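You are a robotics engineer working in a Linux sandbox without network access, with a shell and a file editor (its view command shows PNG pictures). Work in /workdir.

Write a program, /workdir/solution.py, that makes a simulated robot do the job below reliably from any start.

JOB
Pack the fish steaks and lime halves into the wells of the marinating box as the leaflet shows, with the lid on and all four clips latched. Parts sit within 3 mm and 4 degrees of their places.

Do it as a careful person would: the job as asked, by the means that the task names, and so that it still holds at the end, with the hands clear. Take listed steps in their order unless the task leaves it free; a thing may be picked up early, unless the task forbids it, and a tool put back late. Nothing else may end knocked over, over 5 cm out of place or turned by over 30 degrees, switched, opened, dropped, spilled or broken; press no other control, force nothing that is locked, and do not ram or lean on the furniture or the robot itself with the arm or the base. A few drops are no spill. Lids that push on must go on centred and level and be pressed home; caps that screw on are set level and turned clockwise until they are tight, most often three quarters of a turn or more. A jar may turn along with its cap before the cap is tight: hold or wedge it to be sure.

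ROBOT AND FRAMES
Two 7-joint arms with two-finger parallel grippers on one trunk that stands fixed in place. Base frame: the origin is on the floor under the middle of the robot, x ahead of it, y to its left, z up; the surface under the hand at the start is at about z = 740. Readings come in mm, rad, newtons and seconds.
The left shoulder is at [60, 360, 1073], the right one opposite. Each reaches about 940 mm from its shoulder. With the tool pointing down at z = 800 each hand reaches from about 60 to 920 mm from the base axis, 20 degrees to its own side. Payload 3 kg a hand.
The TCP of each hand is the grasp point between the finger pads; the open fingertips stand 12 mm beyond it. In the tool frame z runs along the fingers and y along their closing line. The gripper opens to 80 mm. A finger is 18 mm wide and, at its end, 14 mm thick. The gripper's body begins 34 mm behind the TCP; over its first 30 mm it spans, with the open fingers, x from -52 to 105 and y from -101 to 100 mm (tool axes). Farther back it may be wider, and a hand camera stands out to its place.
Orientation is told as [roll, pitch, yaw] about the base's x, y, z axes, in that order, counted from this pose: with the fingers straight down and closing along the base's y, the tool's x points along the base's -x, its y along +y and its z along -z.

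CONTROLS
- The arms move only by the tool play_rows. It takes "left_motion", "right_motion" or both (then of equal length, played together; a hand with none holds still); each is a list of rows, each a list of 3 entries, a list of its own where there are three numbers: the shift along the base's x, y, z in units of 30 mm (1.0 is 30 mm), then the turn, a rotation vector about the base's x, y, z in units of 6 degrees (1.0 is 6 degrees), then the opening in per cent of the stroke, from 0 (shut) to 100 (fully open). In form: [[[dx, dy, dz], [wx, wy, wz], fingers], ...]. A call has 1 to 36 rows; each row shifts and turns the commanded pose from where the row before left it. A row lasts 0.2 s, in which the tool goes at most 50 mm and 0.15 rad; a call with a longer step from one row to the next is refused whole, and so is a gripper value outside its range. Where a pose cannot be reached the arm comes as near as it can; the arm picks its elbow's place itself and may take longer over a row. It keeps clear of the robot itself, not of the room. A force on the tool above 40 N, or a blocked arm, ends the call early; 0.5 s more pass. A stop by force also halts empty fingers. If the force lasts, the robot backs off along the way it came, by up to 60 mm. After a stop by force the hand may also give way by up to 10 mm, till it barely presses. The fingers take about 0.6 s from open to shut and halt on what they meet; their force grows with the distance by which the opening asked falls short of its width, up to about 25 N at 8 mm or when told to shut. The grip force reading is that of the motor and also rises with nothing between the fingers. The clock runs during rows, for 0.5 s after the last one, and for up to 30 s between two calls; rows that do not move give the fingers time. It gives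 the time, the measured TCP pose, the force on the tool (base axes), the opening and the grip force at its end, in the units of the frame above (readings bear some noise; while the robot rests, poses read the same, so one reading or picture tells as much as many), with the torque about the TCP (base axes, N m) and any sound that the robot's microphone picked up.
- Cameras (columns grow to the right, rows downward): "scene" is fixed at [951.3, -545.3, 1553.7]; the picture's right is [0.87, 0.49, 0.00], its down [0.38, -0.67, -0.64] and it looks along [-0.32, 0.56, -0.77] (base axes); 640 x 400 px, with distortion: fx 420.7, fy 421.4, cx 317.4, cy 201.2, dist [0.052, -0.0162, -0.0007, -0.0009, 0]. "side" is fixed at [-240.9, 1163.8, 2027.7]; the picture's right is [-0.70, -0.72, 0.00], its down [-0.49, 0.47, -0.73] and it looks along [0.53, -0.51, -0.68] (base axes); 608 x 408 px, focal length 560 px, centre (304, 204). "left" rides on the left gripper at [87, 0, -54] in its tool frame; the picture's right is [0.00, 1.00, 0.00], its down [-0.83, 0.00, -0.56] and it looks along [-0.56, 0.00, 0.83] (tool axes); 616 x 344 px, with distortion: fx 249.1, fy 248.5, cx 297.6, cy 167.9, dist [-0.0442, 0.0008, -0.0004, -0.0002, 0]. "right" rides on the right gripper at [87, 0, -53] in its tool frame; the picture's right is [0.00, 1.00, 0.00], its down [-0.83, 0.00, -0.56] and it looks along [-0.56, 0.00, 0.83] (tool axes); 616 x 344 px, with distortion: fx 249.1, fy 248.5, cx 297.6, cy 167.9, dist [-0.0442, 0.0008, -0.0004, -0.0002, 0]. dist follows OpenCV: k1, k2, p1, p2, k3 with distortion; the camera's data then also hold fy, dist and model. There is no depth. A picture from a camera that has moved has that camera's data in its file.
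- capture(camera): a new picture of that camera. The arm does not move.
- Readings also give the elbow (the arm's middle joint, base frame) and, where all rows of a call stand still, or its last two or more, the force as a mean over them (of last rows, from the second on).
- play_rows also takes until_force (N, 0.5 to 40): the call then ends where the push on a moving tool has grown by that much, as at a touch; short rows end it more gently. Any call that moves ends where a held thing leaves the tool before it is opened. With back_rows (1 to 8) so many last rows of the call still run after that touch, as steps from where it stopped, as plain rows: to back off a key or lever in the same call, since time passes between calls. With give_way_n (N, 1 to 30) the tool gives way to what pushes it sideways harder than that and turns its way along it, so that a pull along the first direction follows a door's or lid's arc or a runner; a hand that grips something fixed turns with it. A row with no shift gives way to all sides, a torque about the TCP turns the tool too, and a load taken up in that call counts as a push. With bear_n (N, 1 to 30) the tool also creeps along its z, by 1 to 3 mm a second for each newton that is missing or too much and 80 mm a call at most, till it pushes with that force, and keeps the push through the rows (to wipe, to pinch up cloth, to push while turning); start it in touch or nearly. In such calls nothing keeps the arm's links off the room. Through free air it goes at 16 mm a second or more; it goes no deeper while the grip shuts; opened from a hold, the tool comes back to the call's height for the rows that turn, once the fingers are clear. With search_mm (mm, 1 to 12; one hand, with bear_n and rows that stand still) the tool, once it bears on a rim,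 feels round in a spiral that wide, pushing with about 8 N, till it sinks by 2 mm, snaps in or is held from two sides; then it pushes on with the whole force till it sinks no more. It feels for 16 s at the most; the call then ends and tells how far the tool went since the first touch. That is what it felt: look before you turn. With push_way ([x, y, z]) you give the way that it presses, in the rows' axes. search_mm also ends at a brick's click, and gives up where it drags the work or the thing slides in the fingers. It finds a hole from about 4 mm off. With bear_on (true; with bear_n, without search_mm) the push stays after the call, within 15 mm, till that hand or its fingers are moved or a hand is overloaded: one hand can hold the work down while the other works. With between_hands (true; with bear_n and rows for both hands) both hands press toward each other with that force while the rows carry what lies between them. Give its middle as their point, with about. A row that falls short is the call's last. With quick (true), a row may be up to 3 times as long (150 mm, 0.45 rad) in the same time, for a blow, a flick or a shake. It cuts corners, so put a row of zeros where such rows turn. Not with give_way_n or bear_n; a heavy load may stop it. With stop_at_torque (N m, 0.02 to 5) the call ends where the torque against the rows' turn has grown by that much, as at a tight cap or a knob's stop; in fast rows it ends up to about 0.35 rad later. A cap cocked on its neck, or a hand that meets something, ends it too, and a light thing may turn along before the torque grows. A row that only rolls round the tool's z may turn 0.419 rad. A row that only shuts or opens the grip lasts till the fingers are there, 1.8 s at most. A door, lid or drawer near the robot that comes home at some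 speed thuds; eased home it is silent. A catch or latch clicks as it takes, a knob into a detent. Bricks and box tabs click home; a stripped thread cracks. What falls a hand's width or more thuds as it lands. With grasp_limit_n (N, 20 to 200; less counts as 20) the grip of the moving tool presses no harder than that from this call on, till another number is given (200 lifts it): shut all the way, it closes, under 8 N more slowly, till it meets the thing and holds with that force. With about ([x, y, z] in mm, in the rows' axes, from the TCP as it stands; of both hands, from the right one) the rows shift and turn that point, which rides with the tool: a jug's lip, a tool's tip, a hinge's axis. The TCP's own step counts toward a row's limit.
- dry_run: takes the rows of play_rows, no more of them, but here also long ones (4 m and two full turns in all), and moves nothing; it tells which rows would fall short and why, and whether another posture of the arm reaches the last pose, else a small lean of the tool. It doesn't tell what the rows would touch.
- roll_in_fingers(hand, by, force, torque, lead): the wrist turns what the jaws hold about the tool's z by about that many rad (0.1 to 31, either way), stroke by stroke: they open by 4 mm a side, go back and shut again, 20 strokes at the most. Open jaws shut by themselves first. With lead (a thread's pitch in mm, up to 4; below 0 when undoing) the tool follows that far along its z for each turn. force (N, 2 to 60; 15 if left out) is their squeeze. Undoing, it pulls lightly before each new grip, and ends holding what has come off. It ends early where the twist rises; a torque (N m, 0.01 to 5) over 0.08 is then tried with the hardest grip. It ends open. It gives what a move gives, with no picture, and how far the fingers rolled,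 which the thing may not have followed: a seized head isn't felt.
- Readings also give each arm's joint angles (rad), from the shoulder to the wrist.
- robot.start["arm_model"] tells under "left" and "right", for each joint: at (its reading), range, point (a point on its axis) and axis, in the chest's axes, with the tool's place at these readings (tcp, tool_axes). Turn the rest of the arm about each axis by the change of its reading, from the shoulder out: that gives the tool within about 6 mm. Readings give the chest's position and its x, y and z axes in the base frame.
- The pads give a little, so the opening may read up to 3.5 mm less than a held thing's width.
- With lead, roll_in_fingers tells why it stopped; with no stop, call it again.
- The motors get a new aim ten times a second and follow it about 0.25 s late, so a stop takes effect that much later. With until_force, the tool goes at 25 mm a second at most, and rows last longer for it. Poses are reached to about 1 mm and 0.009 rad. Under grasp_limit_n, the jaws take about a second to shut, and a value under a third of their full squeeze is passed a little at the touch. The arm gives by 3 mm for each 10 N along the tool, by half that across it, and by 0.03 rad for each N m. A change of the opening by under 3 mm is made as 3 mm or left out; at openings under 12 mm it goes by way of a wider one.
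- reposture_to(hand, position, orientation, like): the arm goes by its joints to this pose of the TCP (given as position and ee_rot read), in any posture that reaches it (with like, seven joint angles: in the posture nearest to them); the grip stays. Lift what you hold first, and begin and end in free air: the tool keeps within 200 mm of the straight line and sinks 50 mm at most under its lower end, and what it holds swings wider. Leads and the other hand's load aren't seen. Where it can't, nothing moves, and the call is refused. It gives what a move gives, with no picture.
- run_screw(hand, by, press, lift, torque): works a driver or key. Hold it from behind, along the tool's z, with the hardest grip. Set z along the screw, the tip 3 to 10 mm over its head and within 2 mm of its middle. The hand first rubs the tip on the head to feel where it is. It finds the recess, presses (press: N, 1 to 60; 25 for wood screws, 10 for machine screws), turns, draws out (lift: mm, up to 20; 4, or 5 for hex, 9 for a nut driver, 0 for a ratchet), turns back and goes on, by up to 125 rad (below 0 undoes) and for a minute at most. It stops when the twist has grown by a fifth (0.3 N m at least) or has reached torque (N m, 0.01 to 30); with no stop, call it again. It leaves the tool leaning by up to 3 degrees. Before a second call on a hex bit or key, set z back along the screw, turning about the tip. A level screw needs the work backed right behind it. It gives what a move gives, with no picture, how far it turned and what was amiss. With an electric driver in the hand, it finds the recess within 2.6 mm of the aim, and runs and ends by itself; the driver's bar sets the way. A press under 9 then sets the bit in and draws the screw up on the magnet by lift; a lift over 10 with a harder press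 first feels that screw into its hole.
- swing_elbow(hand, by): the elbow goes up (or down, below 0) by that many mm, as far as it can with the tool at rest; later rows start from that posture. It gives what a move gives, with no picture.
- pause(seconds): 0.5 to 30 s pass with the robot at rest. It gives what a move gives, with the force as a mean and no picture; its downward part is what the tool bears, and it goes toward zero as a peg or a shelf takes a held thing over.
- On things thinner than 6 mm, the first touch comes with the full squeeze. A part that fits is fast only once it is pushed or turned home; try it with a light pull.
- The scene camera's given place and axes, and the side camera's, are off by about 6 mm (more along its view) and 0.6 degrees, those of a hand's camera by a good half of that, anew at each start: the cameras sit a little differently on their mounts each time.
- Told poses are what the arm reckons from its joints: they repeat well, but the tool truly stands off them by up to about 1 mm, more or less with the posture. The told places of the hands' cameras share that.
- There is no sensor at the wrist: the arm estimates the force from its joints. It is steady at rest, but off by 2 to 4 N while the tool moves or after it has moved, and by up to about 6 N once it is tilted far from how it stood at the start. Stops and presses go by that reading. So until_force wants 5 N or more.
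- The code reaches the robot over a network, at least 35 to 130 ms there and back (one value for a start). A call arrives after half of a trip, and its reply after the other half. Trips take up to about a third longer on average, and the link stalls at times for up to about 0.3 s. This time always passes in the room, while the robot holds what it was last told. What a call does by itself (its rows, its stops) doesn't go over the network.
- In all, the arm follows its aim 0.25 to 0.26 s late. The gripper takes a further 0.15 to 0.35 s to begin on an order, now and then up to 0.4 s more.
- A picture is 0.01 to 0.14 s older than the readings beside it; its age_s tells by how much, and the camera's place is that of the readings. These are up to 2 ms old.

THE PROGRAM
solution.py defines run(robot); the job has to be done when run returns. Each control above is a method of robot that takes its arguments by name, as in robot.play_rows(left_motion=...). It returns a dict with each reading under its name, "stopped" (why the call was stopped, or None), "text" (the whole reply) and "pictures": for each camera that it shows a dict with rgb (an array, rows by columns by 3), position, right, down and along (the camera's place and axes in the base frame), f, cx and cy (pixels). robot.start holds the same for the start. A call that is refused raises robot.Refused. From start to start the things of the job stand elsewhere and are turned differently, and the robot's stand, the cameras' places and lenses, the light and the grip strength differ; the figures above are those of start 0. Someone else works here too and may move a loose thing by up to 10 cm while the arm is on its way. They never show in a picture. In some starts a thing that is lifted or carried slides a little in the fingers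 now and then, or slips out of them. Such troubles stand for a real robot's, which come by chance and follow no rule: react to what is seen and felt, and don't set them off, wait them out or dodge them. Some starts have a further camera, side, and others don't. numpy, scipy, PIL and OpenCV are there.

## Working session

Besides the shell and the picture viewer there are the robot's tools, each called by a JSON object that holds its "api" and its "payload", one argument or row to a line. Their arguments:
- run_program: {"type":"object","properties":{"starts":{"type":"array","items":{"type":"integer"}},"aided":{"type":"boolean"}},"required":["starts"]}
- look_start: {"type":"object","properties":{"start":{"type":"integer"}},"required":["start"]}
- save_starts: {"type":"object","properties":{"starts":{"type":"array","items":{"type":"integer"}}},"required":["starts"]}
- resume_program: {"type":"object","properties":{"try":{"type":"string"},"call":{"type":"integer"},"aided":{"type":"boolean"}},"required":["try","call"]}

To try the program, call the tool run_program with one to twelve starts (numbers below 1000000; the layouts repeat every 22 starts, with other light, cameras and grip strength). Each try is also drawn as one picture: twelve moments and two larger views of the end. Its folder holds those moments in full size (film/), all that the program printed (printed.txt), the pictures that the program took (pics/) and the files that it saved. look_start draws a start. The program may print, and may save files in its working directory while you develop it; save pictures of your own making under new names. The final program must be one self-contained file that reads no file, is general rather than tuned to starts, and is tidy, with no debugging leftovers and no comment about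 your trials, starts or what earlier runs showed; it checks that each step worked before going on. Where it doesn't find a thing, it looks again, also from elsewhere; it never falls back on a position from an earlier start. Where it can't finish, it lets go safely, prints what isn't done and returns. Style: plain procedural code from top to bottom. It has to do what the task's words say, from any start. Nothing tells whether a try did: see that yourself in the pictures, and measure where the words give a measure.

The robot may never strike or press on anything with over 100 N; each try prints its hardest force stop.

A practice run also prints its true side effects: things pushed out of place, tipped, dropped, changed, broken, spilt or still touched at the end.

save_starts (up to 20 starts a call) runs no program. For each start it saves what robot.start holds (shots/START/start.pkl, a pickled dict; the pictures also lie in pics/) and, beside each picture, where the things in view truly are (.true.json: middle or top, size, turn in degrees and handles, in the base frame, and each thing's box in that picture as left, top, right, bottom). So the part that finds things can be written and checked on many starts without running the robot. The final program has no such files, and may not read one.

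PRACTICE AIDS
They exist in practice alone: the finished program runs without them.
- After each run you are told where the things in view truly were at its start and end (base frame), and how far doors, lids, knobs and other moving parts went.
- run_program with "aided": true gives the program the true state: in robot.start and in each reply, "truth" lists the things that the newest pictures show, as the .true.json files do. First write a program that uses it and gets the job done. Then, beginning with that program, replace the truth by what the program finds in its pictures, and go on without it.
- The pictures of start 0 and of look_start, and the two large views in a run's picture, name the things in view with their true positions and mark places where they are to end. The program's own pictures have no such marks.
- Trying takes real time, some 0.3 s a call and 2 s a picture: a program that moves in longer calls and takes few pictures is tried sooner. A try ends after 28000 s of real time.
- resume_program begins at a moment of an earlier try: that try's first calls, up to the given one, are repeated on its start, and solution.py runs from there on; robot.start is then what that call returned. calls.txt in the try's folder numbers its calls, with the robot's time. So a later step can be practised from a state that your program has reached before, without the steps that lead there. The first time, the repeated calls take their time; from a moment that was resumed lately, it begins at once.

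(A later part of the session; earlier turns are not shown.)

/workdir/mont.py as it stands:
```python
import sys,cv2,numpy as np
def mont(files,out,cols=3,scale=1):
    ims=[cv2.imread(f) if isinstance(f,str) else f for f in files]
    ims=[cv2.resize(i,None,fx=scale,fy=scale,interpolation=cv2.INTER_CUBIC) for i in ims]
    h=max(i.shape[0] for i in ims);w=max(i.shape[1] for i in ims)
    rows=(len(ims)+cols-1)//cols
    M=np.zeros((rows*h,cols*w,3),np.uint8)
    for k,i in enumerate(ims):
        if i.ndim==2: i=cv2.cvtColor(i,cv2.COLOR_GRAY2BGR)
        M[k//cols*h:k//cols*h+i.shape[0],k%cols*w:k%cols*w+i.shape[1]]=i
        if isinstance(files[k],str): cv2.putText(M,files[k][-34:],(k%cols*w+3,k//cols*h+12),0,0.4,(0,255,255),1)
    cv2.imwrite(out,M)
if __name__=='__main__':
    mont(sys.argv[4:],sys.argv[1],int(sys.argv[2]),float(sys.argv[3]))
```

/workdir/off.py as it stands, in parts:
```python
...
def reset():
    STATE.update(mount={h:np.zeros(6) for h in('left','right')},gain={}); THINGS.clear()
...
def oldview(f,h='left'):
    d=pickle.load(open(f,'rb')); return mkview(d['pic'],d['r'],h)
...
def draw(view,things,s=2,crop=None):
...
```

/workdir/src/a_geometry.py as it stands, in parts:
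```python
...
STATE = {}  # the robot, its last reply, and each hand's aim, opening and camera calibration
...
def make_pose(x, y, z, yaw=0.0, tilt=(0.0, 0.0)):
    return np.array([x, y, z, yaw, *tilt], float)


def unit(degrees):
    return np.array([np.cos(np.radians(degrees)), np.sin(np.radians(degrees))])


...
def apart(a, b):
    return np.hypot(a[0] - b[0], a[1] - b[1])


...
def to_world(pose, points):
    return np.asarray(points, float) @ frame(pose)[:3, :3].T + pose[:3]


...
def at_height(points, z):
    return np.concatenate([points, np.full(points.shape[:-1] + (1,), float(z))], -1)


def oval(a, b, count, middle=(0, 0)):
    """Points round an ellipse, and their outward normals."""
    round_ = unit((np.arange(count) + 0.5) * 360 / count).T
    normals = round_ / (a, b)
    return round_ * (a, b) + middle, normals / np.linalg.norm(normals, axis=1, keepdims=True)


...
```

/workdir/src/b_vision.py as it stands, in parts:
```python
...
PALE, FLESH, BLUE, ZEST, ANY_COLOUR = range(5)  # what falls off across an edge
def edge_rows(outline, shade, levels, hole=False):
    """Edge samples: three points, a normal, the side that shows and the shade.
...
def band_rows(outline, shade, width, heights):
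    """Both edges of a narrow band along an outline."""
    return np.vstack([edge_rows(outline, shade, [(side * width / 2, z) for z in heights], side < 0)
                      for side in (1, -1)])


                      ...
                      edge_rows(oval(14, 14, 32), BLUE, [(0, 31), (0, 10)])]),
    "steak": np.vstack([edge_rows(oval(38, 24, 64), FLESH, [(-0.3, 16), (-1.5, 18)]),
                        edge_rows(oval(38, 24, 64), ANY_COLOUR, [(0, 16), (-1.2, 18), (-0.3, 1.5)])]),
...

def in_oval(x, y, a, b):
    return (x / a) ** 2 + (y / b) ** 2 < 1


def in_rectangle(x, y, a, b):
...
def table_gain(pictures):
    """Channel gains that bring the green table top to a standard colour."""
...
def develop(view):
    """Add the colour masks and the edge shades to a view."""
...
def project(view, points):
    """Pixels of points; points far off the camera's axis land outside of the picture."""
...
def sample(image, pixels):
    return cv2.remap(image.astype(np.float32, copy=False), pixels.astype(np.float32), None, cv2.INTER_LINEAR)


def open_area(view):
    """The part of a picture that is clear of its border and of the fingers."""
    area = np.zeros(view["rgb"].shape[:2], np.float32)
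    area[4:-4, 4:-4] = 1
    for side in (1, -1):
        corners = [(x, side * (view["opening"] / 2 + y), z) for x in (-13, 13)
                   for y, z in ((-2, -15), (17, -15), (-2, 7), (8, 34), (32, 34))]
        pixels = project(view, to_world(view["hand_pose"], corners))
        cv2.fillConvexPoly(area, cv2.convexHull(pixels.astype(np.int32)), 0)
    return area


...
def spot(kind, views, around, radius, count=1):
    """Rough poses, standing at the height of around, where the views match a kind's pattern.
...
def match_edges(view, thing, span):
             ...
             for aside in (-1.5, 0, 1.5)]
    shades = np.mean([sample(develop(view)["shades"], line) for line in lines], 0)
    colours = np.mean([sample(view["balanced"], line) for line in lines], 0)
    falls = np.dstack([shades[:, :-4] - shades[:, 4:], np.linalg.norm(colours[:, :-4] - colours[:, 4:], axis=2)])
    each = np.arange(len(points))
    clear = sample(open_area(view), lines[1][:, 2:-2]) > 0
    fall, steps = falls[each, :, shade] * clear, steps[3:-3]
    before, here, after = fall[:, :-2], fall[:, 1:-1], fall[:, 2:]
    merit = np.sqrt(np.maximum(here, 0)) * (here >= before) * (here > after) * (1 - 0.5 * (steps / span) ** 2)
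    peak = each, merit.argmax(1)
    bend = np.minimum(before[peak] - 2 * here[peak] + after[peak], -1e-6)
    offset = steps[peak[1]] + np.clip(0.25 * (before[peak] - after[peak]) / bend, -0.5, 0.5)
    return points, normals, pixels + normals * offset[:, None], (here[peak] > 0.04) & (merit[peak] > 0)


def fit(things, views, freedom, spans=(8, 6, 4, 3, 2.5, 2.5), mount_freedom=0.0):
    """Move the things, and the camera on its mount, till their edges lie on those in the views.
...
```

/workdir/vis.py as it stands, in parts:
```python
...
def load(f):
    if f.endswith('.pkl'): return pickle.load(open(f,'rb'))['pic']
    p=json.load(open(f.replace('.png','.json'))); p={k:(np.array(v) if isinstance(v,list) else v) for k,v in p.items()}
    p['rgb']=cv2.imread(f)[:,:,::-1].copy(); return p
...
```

```bash
cd /workdir && cat > t2.py <<'EOF'
from off import *
reset(); E='runs/009_start2/'
V=[oldview(E+f'box{k}.pkl') for k in range(5)]
STATE['gain']['left']=table_gain(V)
f=spot('box',V[:1],make_pose(500,300,740),100)
box=dict(kind='box',pose=f[0][1],packed=False);THINGS.append(box)
print(fit([box],V,[9,9,0,9,0,0],(12,10,8,6,4,3,2.5,2.5),1),box['pose'],STATE['mount']['left'])
for v in V:
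    b=dict(box,pose=box['pose'].copy()); print(fit([b],[v],[9,9,3,9,0,0]),b['pose'])
def ortho(v,pose,z,w,h,s=5,grid=10):
    X,Y=np.meshgrid(np.arange(-w*s,w*s+1)/s,-np.arange(-h*s,h*s+1)/s)
    P=to_world(pose,np.stack([X,Y,0*X+z],-1)); uv=project(v,P).astype(np.float32)
    im=cv2.remap(np.clip(v['rgb']*STATE['gain']['left']*150,0,255).astype(np.uint8)[:,:,::-1].copy(),uv,None,cv2.INTER_CUBIC)
    if grid:
      for gx in range(-(w//grid)*grid,w+1,grid):
        for gy in range(-(h//grid)*grid,h+1,grid):
            cv2.circle(im,(int((gx+w)*s),int((h-gy)*s)),2 if gx==0 and gy==0 else 1,(0,255,255),-1)
    return im
if __name__=='__main__':
    ims=[ortho(oldview(E+f'sa{k}.pkl'),make_pose(395,91,740,166),18,48,36,4) for k in range(8)]+[ortho(oldview(E+f'sb{k}.pkl'),make_pose(603,88,740,23),18,48,36,4) for k in range(4)]
    mont(ims,'tmp/m.png',4)
    ims=[ortho(oldview(E+f'lime{k}.pkl'),make_pose(259,179,744,-90),20,36,36,5) for k in range(6)]
    mont(ims,'tmp/m2.png',3)
EOF
python3 t2.py
```

```text
[(np.float64(0.9359856416392461), np.float64(4.80316091954023))] [492.68 289.28 740.    27.02   0.     0.  ] [ 1.39  0.45  1.1  -0.47  0.07  0.05]
[(np.float64(0.9194029850746268), np.float64(0.9626436781609196))] [492.7  289.22 739.85  27.     0.     0.  ]
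[(np.float64(0.9293078055964654), np.float64(0.9755747126436781))] [492.67 289.07 740.06  26.84   0.     0.  ]
[(np.float64(0.9353846153846154), np.float64(0.9339080459770115))] [492.7  289.37 740.1   27.09   0.     0.  ]
[(np.float64(0.9303703703703704), np.float64(0.9698275862068966))] [492.92 289.37 740.03  27.08   0.     0.  ]
[(np.float64(0.9595808383233533), np.float64(0.9597701149425287))] [492.36 289.21 739.93  27.07   0.     0.  ]
```

View /workdir/tmp/m.png

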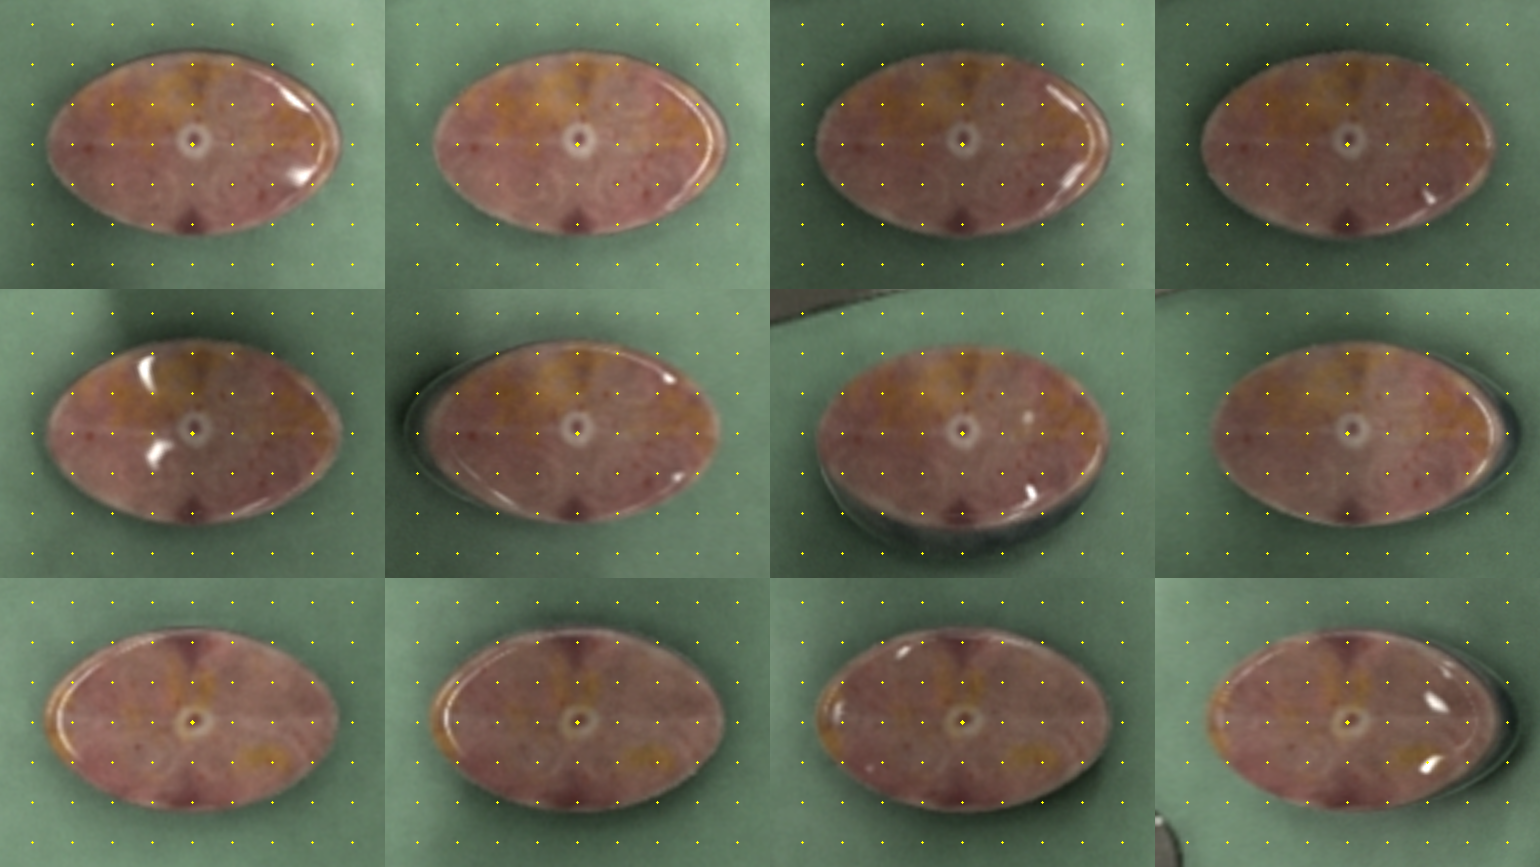

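View /workdir/tmp/m2.png

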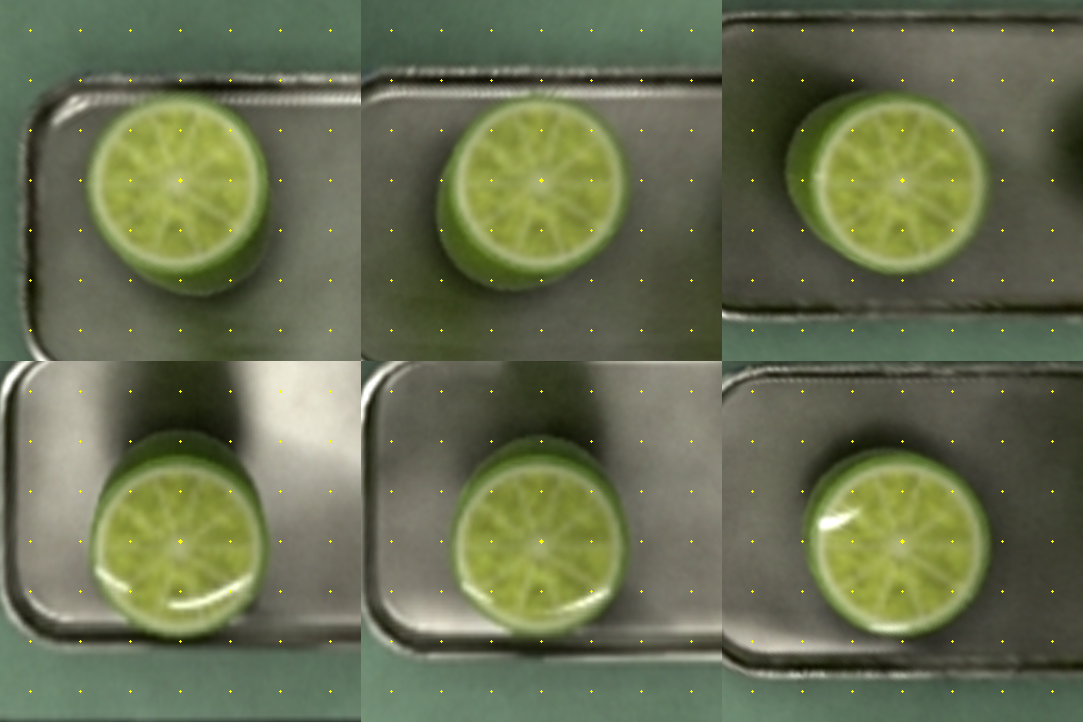

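```bash
cd /workdir && cat > t3.py <<'EOF'
from t2 import *
def radial(v,pose,z,shade,ang,r0,r1,f=None):
    r=np.arange(r0,r1,0.1); P=to_world(pose,at_height(unit(ang).T[:,None,:]*r[None,:,None],z))
    img=develop(v)['shades'][...,shade] if f is None else f(develop(v)['balanced'])
    s=sample(np.ascontiguousarray(img),project(v,P))
    d=s[:,:-14]-s[:,14:]
    return r[7:-7][d.argmax(1)]
ang=np.arange(0,360,15.)
for nm,n,p in (('sa',8,make_pose(395,91,740,166)),('sb',5,make_pose(603,88,740,23))):
    R=np.array([radial(oldview(E+f'{nm}{k}.pkl'),p,17.5,FLESH,ang,19,45) for k in range(n)])
    m=np.median(R,0); print(nm,m.round(1))
    ell=1/np.hypot(unit(ang)[0]/36.3,unit(ang)[1]/22.8); print('  vs ell',(m-ell).round(1))
    for k in range(n): print('    ',(R[k]-ell).round(1))
ang=np.arange(0,360,30.)
for z in(19,20,21):
  print(z)
  for k in range(6):
    r=radial(oldview(E+f'lime{k}.pkl'),make_pose(259,179,744,-90),z,0,ang,14,19,lambda b:b[...,0]); print(r.round(1),r.mean().round(2),(2*(unit(ang)*r).mean(1)).round(2))
EOF
python3 t3.py | tail -42
```

```text
[(np.float64(0.9293078055964654), np.float64(0.9755747126436781))] [492.67 289.07 740.06  26.84   0.     0.  ]
[(np.float64(0.9353846153846154), np.float64(0.9339080459770115))] [492.7  289.37 740.1   27.09   0.     0.  ]
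[(np.float64(0.9303703703703704), np.float64(0.9698275862068966))] [492.92 289.37 740.03  27.08   0.     0.  ]
[(np.float64(0.9595808383233533), np.float64(0.9597701149425287))] [492.36 289.21 739.93  27.07   0.     0.  ]
sa [37.1 34.9 30.8 27.4 25.  23.6 23.1 23.3 24.6 26.9 30.1 33.8 36.1 33.9 29.8 26.8 24.2 23.2 23.2 23.3 24.6 27.2 30.4 34.6]
  vs ell [ 0.8  0.3 -0.1  0.1  0.2  0.3  0.3 -0.  -0.2 -0.5 -0.8 -0.8 -0.2 -0.7 -1.1 -0.6 -0.6 -0.1  0.4 -0.  -0.2 -0.1 -0.5 -0. ]
     [ 0.8  0.2  0.  -0.   0.5  0.6  0.4  0.3 -0.3 -0.5 -0.8 -0.8 -0.6 -0.5 -1.3 -0.8 -0.8 -0.1  0.5 -0.1 -0.3 -0.1 -0.4  0. ]
     [ 1.   0.3  0.2  0.3  0.2  0.3  0.2 -0.2 -0.6 -0.7 -0.8 -0.8 -0.8 -1.1 -1.4 -0.8 -0.6 -0.5  0.3  0.  -0.7 -0.3 -0.6 -0.1]
     [ 0.6 -0.1 -0.3  0.4  0.2  0.2  0.4  0.  -0.1 -0.3 -0.5 -0.5 -0.2 -0.9 -1.  -0.6 -0.2  0.2  0.4 -0.2 -0.1 -0.5 -0.7  0.1]
     [ 0.7  0.3 -0.3 -0.   0.2  0.4  0.2 -0.1 -0.1 -0.3 -1.  -0.8  0.  -0.5 -1.2 -0.1  0.2  0.3  0.6  0.2  0.2 -0.1 -0.2 -0.1]
     [ 0.8  0.4  0.   0.4  0.2  0.4  0.6  0.6  0.  -0.4 -0.5 -0.5 -0.2 -1.1 -1.  -0.5 -0.6 -0.3  0.3 -0.1 -0.6 -0.1 -0.6 -0.1]
     [-0.7 -0.8 -0.3 -0.2 -0.2  0.3  0.8  0.6  0.6  0.4  0.1  1.   0.7  0.4 -0.3 -0.3 -0.6 -0.5 -0.3 -0.8 -0.9 -1.1 -1.4 -1.4]
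     [ 0.  -0.7 -0.8 -0.4 -0.6 -0.8 -0.5 -0.9 -0.9 -1.2 -1.1 -1.6 -0.2  0.5  0.3  1.   1.   1.1  1.6  1.6  0.9  0.8  1.1  1. ]
     [ 2.6  1.4  0.7  0.2  0.3  0.3 -0.1 -0.5 -1.1 -1.3 -1.8 -2.5 -2.5 -2.4 -1.9 -1.5 -0.8 -0.1  0.4  0.2  0.3  0.3  1.   1.9]
sb [36.  34.6 30.7 27.5 25.2 24.  23.8 24.2 25.4 28.1 31.3 35.2 36.7 33.8 30.  26.5 23.9 23.  22.5 22.8 23.9 26.1 29.1 33.7]
  vs ell [-0.3  0.  -0.2  0.2  0.4  0.7  1.   0.9  0.6  0.8  0.4  0.6  0.4 -0.8 -0.9 -0.8 -0.9 -0.3 -0.3 -0.5 -0.9 -1.2 -1.8 -0.9]
     [-0.6 -0.3 -0.5 -0.   0.3  0.7  1.   0.5  0.5  0.5  0.4  0.7  0.6 -0.1 -0.7 -0.5 -0.8 -0.3 -0.4 -0.5 -0.8 -1.  -1.8 -0.9]
     [-0.3  0.1 -0.2  0.2  0.7  0.9  1.3  0.9  0.6  0.8  0.4  0.6  0.3 -0.8 -0.9 -0.8 -0.9 -0.3  0.  -0.5 -0.9 -1.2 -1.3 -0.9]
     [-0.1  0.   0.1  0.4  0.6  0.9  1.4  1.1  0.9  0.8  0.3  0.3  0.4 -0.8 -1.1 -1.  -0.7 -0.3  0.  -0.6 -1.  -1.7 -1.8 -0.7]
     [ 1.3  1.2  0.8  0.7  0.4  0.5  0.7  0.3  0.2 -0.  -0.3 -0.8 -1.  -1.8 -1.5 -1.4 -1.  -0.5 -0.3 -0.4 -0.6 -0.9 -9.4 -1.2]
     [-1.9 -1.2 -0.9 -0.6  0.   0.6  1.   1.   1.   1.3  1.7  2.2  2.2  0.7 -0.7 -0.6 -1.  -0.8 -0.6 -1.2 -1.7 -2.  -2.4 -2.1]
19
[15.8 15.9 16.3 17.8 17.  18.1 18.2 17.9 17.7 17.6 16.7 16.3] 17.11 [-1.09 -0.14]
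[16.9 16.8 16.5 16.3 16.9 17.1 17.1 17.3 17.3 17.5 17.  16.8] 16.96 [-0.21 -0.35]
[17.1 16.3 15.9 16.  16.4 16.6 17.2 17.2 18.2 18.2 18.1 17.7] 17.07 [-0.04 -1.11]
[16.1 15.4 15.2 15.  15.4 15.9 16.7 18.  18.2 14.7 14.7 17. ] 16.02 [-0.62 -0.59]
[16.2 15.4 15.4 15.1 15.8 16.3 17.3 18.2 17.9 18.2 17.2 17. ] 16.67 [-0.58 -1.37]
[17.  16.4 15.8 15.6 16.  16.4 17.7 17.9 18.2 18.2 18.2 17.5] 17.07 [-0.19 -1.31]
20
[15.7 15.8 15.9 16.9 16.3 17.4 17.9 17.8 17.8 17.8 17.3 16.7] 16.94 [-0.83 -0.68]
[16.3 16.  15.7 18.2 16.2 17.  17.2 17.6 17.7 17.8 17.1 16.6] 16.95 [-0.53 -0.45]
[16.5 15.7 15.7 16.  16.7 17.1 17.9 17.6 18.2 18.2 17.3 16.9] 16.98 [-0.69 -0.96]
[16.1 15.8 15.5 15.5 16.1 16.3 16.6 17.3 18.2 18.2 18.1 16.6] 16.69 [-0.31 -1.28]
[16.1 15.6 15.7 15.5 16.1 16.3 17.1 18.1 17.1 18.2 16.6 16.9] 16.61 [-0.52 -0.98]
[16.7 16.  15.8 15.9 16.4 16.7 18.  17.9 18.2 18.1 17.8 17. ] 17.04 [-0.53 -1.1 ]
21
[16.  15.3 15.4 16.3 15.4 16.5 17.5 17.8 17.9 18.2 17.9 17.1] 16.77 [-0.52 -1.3 ]
[15.5 15.1 14.9 18.1 16.  16.9 17.7 18.1 18.2 18.2 17.4 16.5] 16.88 [-1.02 -0.91]
[15.7 15.2 15.4 15.9 17.1 17.7 18.2 17.9 18.2 17.6 16.8 16. ] 16.81 [-1.31 -0.73]
[16.  15.8 16.1 16.  16.9 16.4 16.5 16.8 17.7 17.8 17.3 16. ] 16.61 [-0.39 -0.64]
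[16.  15.9 16.1 16.1 16.6 16.5 17.1 17.8 16.8 17.8 16.7 16.7] 16.67 [-0.48 -0.57]
[16.2 15.7 15.9 16.1 16.9 17.3 18.2 18.1 18.2 17.7 17.1 16.3] 16.97 [-1.   -0.74]
```

```bash
cd /workdir && python3 - <<'EOF'
import re
s=open('src/a_geometry.py').read()
s=s.replace('''def oval(a, b, count, middle=(0, 0)):
    """Points round an ellipse, and their outward normals."""
    round_ = unit((np.arange(count) + 0.5) * 360 / count).T
    normals = round_ / (a, b)
    return round_ * (a, b) + middle, normals / np.linalg.norm(normals, axis=1, keepdims=True)
''','''def oval(a, b, count, middle=(0, 0), power=2.0):
    """Points round an oval, and their outward normals; a power under 2 makes it more pointed."""
    circle = unit((np.arange(count) + 0.5) * 360 / count).T
    points = circle / np.linalg.norm(circle, power, axis=1, keepdims=True) * (a, b) + middle
    normals = circle / (a, b)
    return points, normals / np.linalg.norm(normals, axis=1, keepdims=True)
''')
open('src/a_geometry.py','w').write(s)
s=open('src/b_vision.py').read()
a=s.index('    "steak": np.vstack([edge_rows'); b=s.index('}\n\n\ndef in_oval')
s=s[:a]+'''    "steak": edge_rows(oval(36.5, 23.1, 64, power=1.87), FLESH, [(0, 15.2), (-1.5, 17.3)]),
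    "lime": np.vstack([band_rows(oval(16, 16, 40), PALE, 1.8, [20]),
                       edge_rows(oval(17.7, 17.7, 40), ZEST, [(0, 19.5)])]),
'''+s[b:]
open('src/b_vision.py','w').write(s)
EOF
cat > t4.py <<'EOF'
from off import *
reset(); E='runs/009_start2/';D='runs/006_start2/'
STATE['gain']['left']=table_gain([oldview(E+f'box{k}.pkl') for k in range(5)])
STATE['mount']['left'][:]=[ 1.39,0.45,1.1,-0.47,0.07,0.05]
ims=[]
for kind,n,p in (('steak','d0',(578,285,809)),('steak','d1',(411,293,809)),('steak','g0',(579,284,746)),('steak','g1',(411,294,746)),('lime','lime_a0',(259,179,744)),('lime','lime_b0',(259,179,840)),('lime','lime_c0',(469,338,795)),('lime','lime_d1',(519,240,776))):
    v=oldview(D+n+'.pkl'); s,q=spot(kind,[v],make_pose(*p),30)[0]; t=dict(kind=kind,pose=q.copy())
    if n[0]=='d': t['pose'][4:]=v['hand_pose'][4:]
    T=pickle.load(open(D+n+'.pkl','rb'))['truth']; T=T['things'] if isinstance(T,dict) else T
    tt=min([x for x in T if kind in x['name']],key=lambda x:apart(x['centre'],p))
    print(n,round(s,2),q[:4],np.array(fit([t],[v],[9,9,1,9,1,1])),t['pose'],tt['centre'],tt['yaw'],tt['tilt'],v['hand_pose']); 
    im=draw(v,[t],3,240); ims.append(im)
mont(ims,'tmp/m2.png',4)
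ims=[]
for n in('d0','lime_c0','deck_c','hand'):
    v=oldview(D+n+'.pkl'); im=draw(v,[],1.5); a=cv2.resize(open_area(v),None,fx=1.5,fy=1.5); im[(a>0.1)&(a<0.9)]=(0,0,255); ims.append(im); print(v['opening'])
mont(ims,'tmp/m.png',2)
EOF
python3 t4.py
```

```text
d0 0.57 [574. 287. 809.  10.] [[0.48 0.72]] [576.42 286.49 809.48  16.62  -6.93  -3.88] [578.0, 285.0, 819.0] 26.0 8 [576.8  286.3  829.8   26.87  -7.16  -3.63]
d1 0.55 [407. 289. 809.  40.] [[0.43 0.69]] [408.27 291.98 809.55  37.27   7.37   3.19] [411.0, 294.0, 819.0] 26.0 8 [410.5  291.9  830.1   26.7    7.17   3.6 ]
g0 0.83 [575. 282. 746.  30.] [[0.66 1.  ]] [578.56 283.59 746.23  29.32   0.15  -0.26] [579.0, 284.0, 755.0] 26.0 0 [576.   286.2  849.1   26.87  -7.16  -3.63]
g1 0.92 [409. 292. 746.  30.] [[0.62 1.  ]] [409.49 292.68 746.16  30.18   0.02  -0.01] [411.0, 294.0, 755.0] 26.0 0 [410.1  291.5  849.3   27.21   7.13   3.8 ]
lime_a0 0.94 [259. 181. 744.   0.] [[0.63 1.  ]] [257.92 178.57 743.59   0.01  -0.     0.11] [259.0, 179.0, 754.0] -90.0 0 [258.9  178.2  810.2  -89.9   -0.     0.11]
lime_b0 0.52 [259. 185. 840.   0.] [[0.56 0.55]] [258.17 179.14 839.55   0.     0.63   0.02] [259.0, 180.0, 850.0] -90.0 0 [259.2  178.5  860.1  -89.9   -0.11   0.11]
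lime_c0 0.58 [465. 344. 795.   0.] [[0.6  0.56]] [467.45 338.   794.75   0.     0.28   0.46] [469.0, 339.0, 805.0] -64.0 0 [469.4  337.6  814.9  -63.31   0.2    0.1 ]
lime_d1 1.0 [517. 242. 776.   0.] [[0.75 1.  ]] [517.79 239.81 775.75   0.     0.02   0.02] [519.0, 240.0, 786.0] -63.0 0 [519.2  239.3  880.4  -63.03   0.     0.  ]
46.4
33.7
17.7
49.6
```

View /workdir/tmp/m.png

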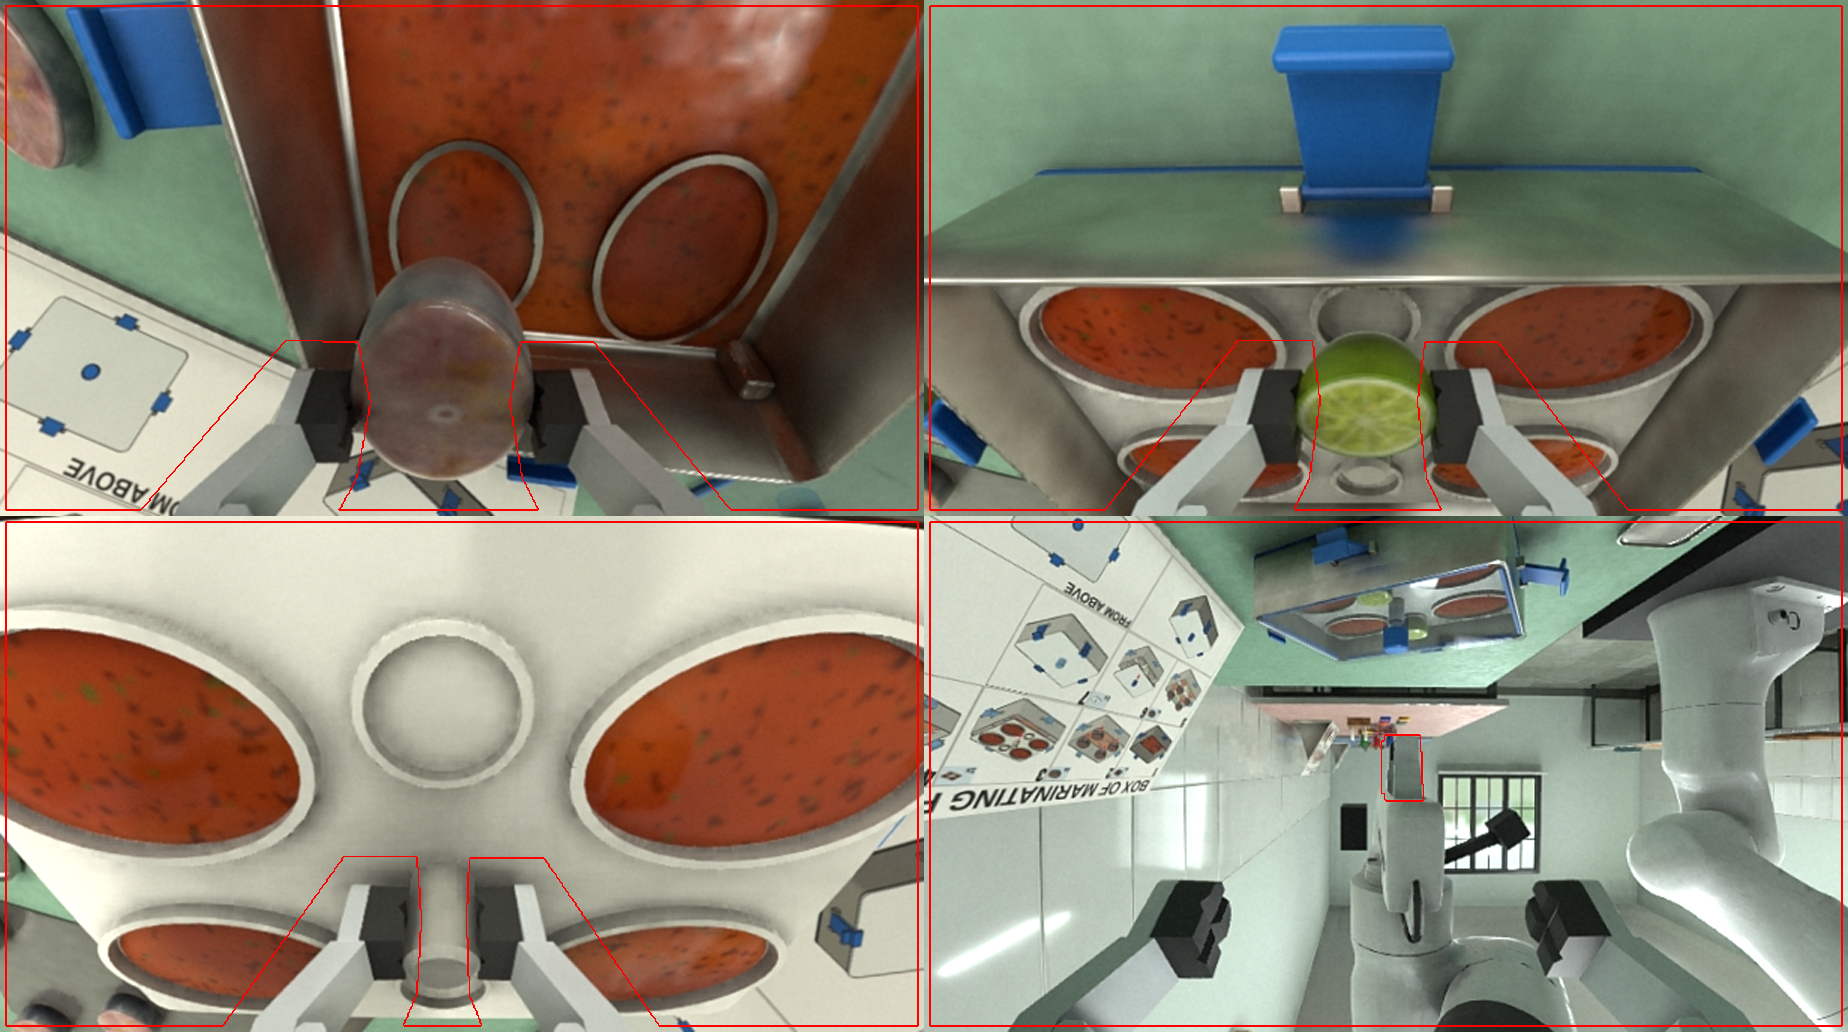

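View /workdir/tmp/m2.png

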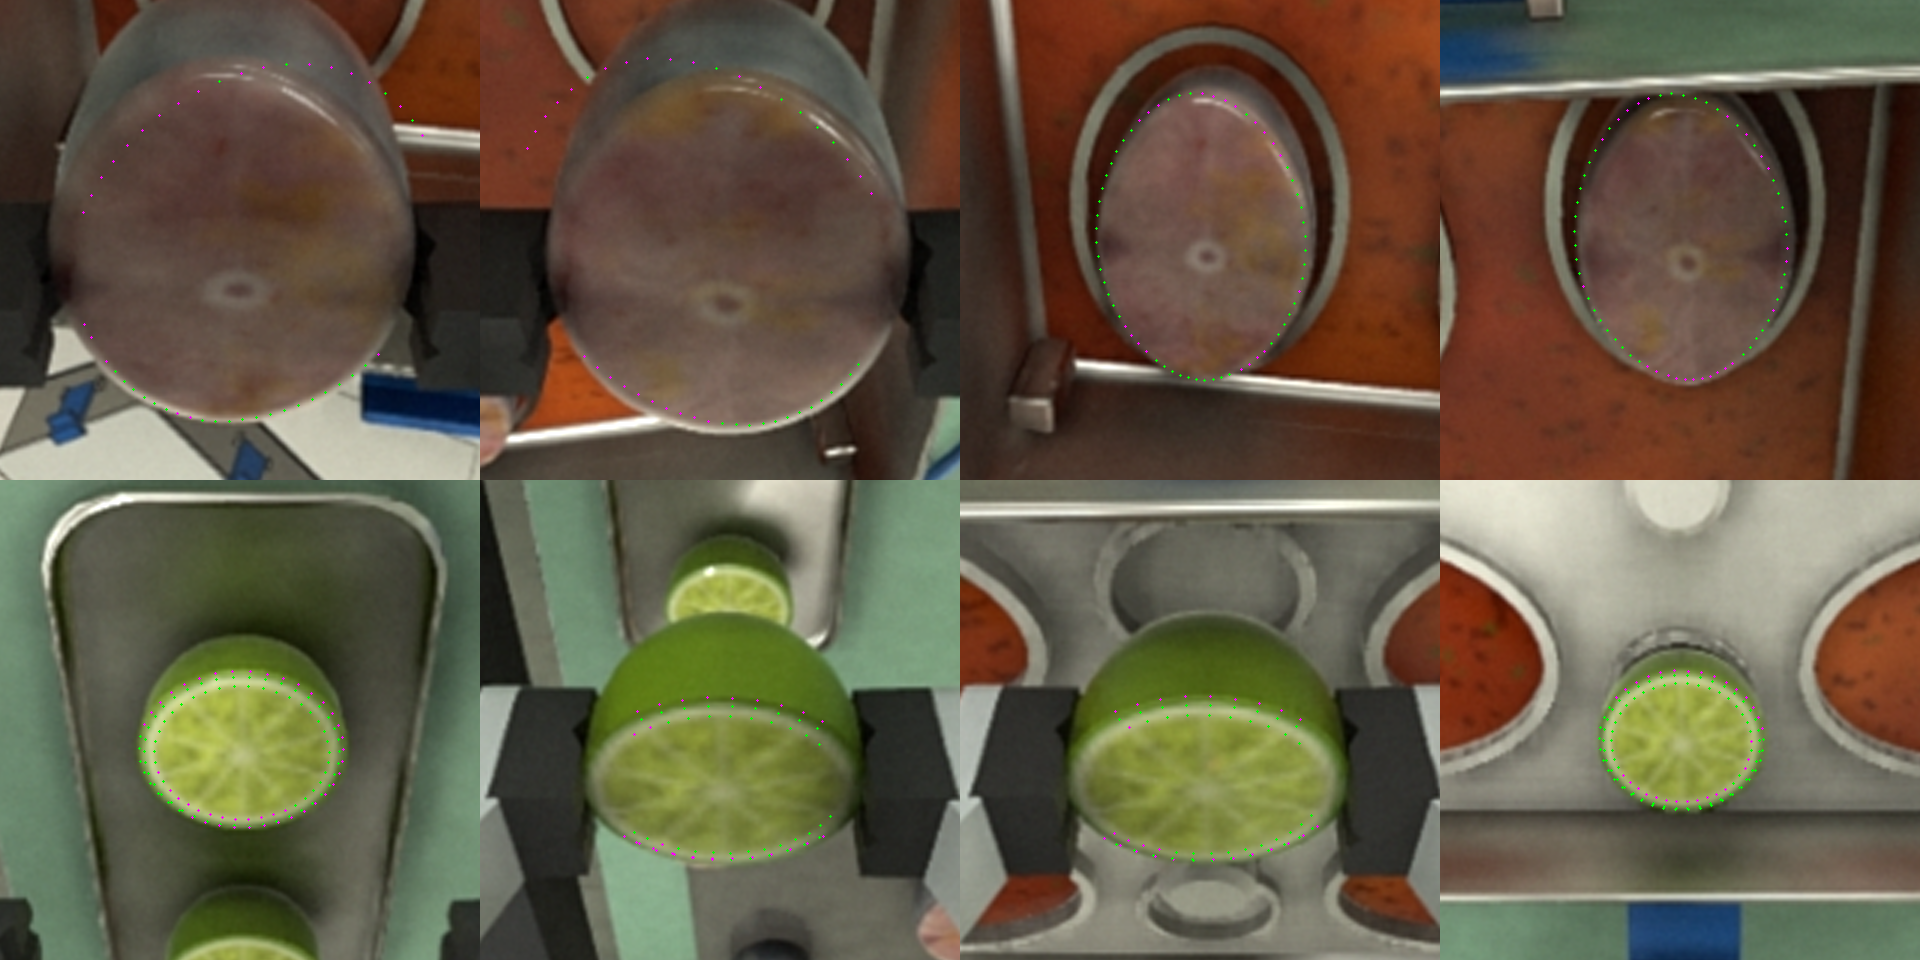

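```bash
cd /workdir && cat > t5.py <<'EOF'
from off import *
reset(); E='runs/009_start2/';D='runs/006_start2/'
STATE['gain']['left']=table_gain([oldview(E+f'box{k}.pkl') for k in range(5)])
STATE['mount']['left'][:]=[ 1.39,0.45,1.1,-0.47,0.07,0.05]
ims=[]
for n,p in (('d0',(578,285,819)),('g0',(579,284,756)),('g1',(411,294,756))):
    v=develop(oldview(D+n+'.pkl')); c=project(v,np.array(p,float)).astype(int); c[1]=min(c[1],344-75)
    r,g,b=v['balanced'].transpose(2,0,1); u=np.log((r+.02)/(g+.02)); w=np.log((b+.02)/(g+.02))
    for im in (v['balanced'][...,::-1]*220,(u+0.1)*320,(w+0.8)*300,g*350,v['shades'][...,FLESH]*500):
        im=np.clip(im,0,255).astype(np.uint8)[c[1]-75:c[1]+75,c[0]-75:c[0]+75]; ims.append(np.ascontiguousarray(im))
mont(ims,'tmp/m.png',5,2.4)
EOF
python3 t5.py
```

```text
(no output)
```

View /workdir/tmp/m.png

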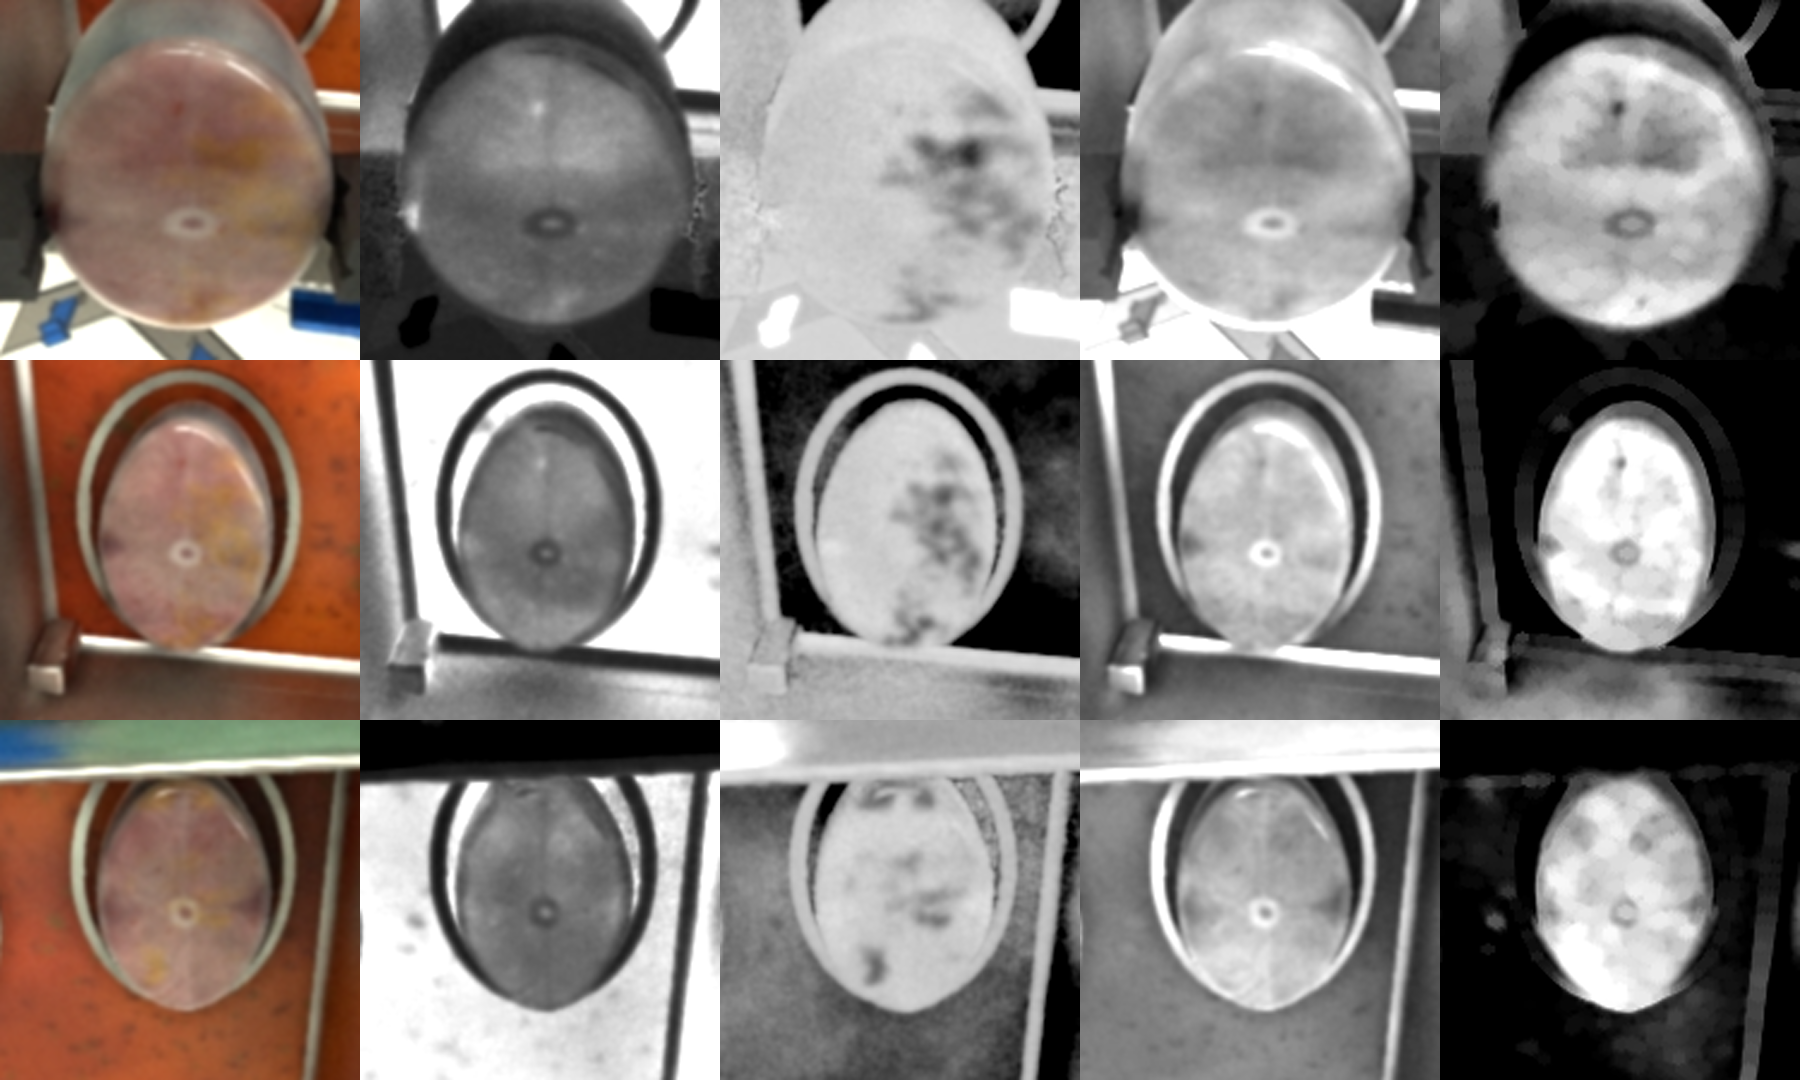

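```bash
cd /workdir && python3 - <<'EOF'
s=open('src/b_vision.py').read()
s=s.replace('''        corners = [(x, side * (view["opening"] / 2 + y), z) for x in (-13, 13)
                   for y, z in ((-2, -15), (17, -15), (-2, 7), (8, 34), (32, 34))]''','''        corners = [(x, side * (view["opening"] / 2 + y), z) for x in (-11, 11)
                   for y, z in ((1, -10), (16, -10), (1, 9), (14, 34), (32, 34))]''')
s=s.replace('merit = np.sqrt(np.maximum(here, 0))','merit = np.maximum(here, 0)')
open('src/b_vision.py','w').write(s)
EOF
sed -i 's/fit(\[t\],\[v\],\[9,9,1,9,1,1\])/fit([t],[v],[9,9,1,9,1,1],(16,12,8,8,6,4,3,3))/' t4.py; python3 t4.py; python3 t1.py | head -17
```

```text
d0 0.62 [576. 285. 809.  20.] [[0.81 0.84]] [577.97 283.84 809.41  26.    -6.76  -4.23] [578.0, 285.0, 819.0] 26.0 8 [576.8  286.3  829.8   26.87  -7.16  -3.63]
d1 0.61 [407. 291. 809.  40.] [[0.61 0.84]] [409.09 294.41 809.66  25.38   7.16   3.09] [411.0, 294.0, 819.0] 26.0 8 [410.5  291.9  830.1   26.7    7.17   3.6 ]
g0 0.83 [575. 282. 746.  30.] [[0.48 1.  ]] [572.82 282.   746.08  23.61  -0.04  -0.02] [579.0, 284.0, 755.0] 26.0 0 [576.   286.2  849.1   26.87  -7.16  -3.63]
g1 0.92 [409. 292. 746.  30.] [[0.72 1.  ]] [410.46 293.45 746.47  25.3    0.2   -0.45] [411.0, 294.0, 755.0] 26.0 0 [410.1  291.5  849.3   27.21   7.13   3.8 ]
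lime_a0 0.94 [259. 181. 744.   0.] [[0.63 1.  ]] [257.9  178.57 743.58   0.01  -0.07   0.16] [259.0, 179.0, 754.0] -90.0 0 [258.9  178.2  810.2  -89.9   -0.     0.11]
lime_b0 0.66 [259. 185. 840.   0.] [[0.54 0.8 ]] [258.76 178.42 839.12   0.01   0.58  -0.42] [259.0, 180.0, 850.0] -90.0 0 [259.2  178.5  860.1  -89.9   -0.11   0.11]
lime_c0 0.71 [465. 344. 795.   0.] [[0.6  0.79]] [467.75 337.53 794.44   0.     0.17   0.53] [469.0, 339.0, 805.0] -64.0 0 [469.4  337.6  814.9  -63.31   0.2    0.1 ]
lime_d1 1.0 [517. 242. 776.   0.] [[0.75 1.  ]] [517.81 239.77 775.72   0.01  -0.     0.01] [519.0, 240.0, 786.0] -63.0 0 [519.2  239.3  880.4  -63.03   0.     0.  ]
46.4
33.7
17.7
49.6
[(np.float64(0.8415043354034424), array([494., 288., 740.,  28.,   0.,   0.]))] 0.47118449211120605
[(np.float64(0.8371005455962588), np.float64(3.6867816091954024))] [492.84 288.86 740.    26.99   0.     0.  ] {'left': array([ 1.03, -0.63,  0.89, -0.22,  0.04, -0.  ]), 'right': array([0., 0., 0., 0., 0., 0.])} 0.2688760757446289
[(np.float64(0.9465081723625557), np.float64(0.9669540229885057))] [492.74 288.87 740.2   27.02   0.     0.  ]
[(np.float64(0.9253499222395023), np.float64(0.9238505747126436))] [492.81 288.79 739.96  27.01   0.     0.  ]
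[(np.float64(0.798), np.float64(0.7183908045977011))] [493.13 289.35 739.55  26.9    0.     0.  ]
[(np.float64(0.7741935483870968), np.float64(0.4454022988505747))] [492.71 288.84 740.03  26.86   0.     0.  ]
[(np.float64(0.6848072562358276), np.float64(0.6336206896551724))] [493.   288.94 739.91  27.05   0.     0.  ]
runs/004_start2/deck1 0.83 [349. 603. 740.  68.] [[0.91 0.9 ]] [349.12 603.   739.86  67.86  -0.06  -0.26]
runs/006_start2/deck_a 0.75 [349. 603. 740.  68.] [[0.84 0.77]] [349.   603.08 740.1   67.9    0.01  -0.1 ]
runs/006_start2/deck_b 0.58 [349. 603. 740.  68.] [[0.74 0.57]] [349.13 603.05 740.12  67.79  -0.04  -0.14]
runs/006_start2/deck_c 0.54 [493. 288. 818.  26.] [[0.78 0.57]] [492.03 288.56 817.77  26.87  -0.17  -0.34]
runs/006_start2/deck_e 0.75 [493. 288. 772.  26.] [[0.9  0.88]] [492.15 288.4  771.46  26.92   0.02  -0.06]
runs/004_start2/lid0 0.84 [652. 608. 740.   2.] [[0.61 0.93]] [652.91 607.24 740.76   1.35   0.05  -0.09]
runs/006_start2/lid_a 0.69 [656. 608. 740.   2.] [[0.87 0.59]] [652.26 607.55 739.89   1.22   0.11  -0.23]
runs/006_start2/lid_b 0.46 [646. 608. 740.   2.] [[0.71 0.49]] [651.96 607.26 740.07   1.25   0.03   0.13]
runs/006_start2/lid_c 0.49 [485. 284. 819.  28.] [[0.85 0.46]] [492.19 288.29 818.68  27.55  -0.23   0.05]
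runs/006_start2/lid_f 0.86 [492. 288. 800.  28.] [[0.88 0.86]] [492.42 288.53 801.55  27.3   -0.25  -0.49]
```

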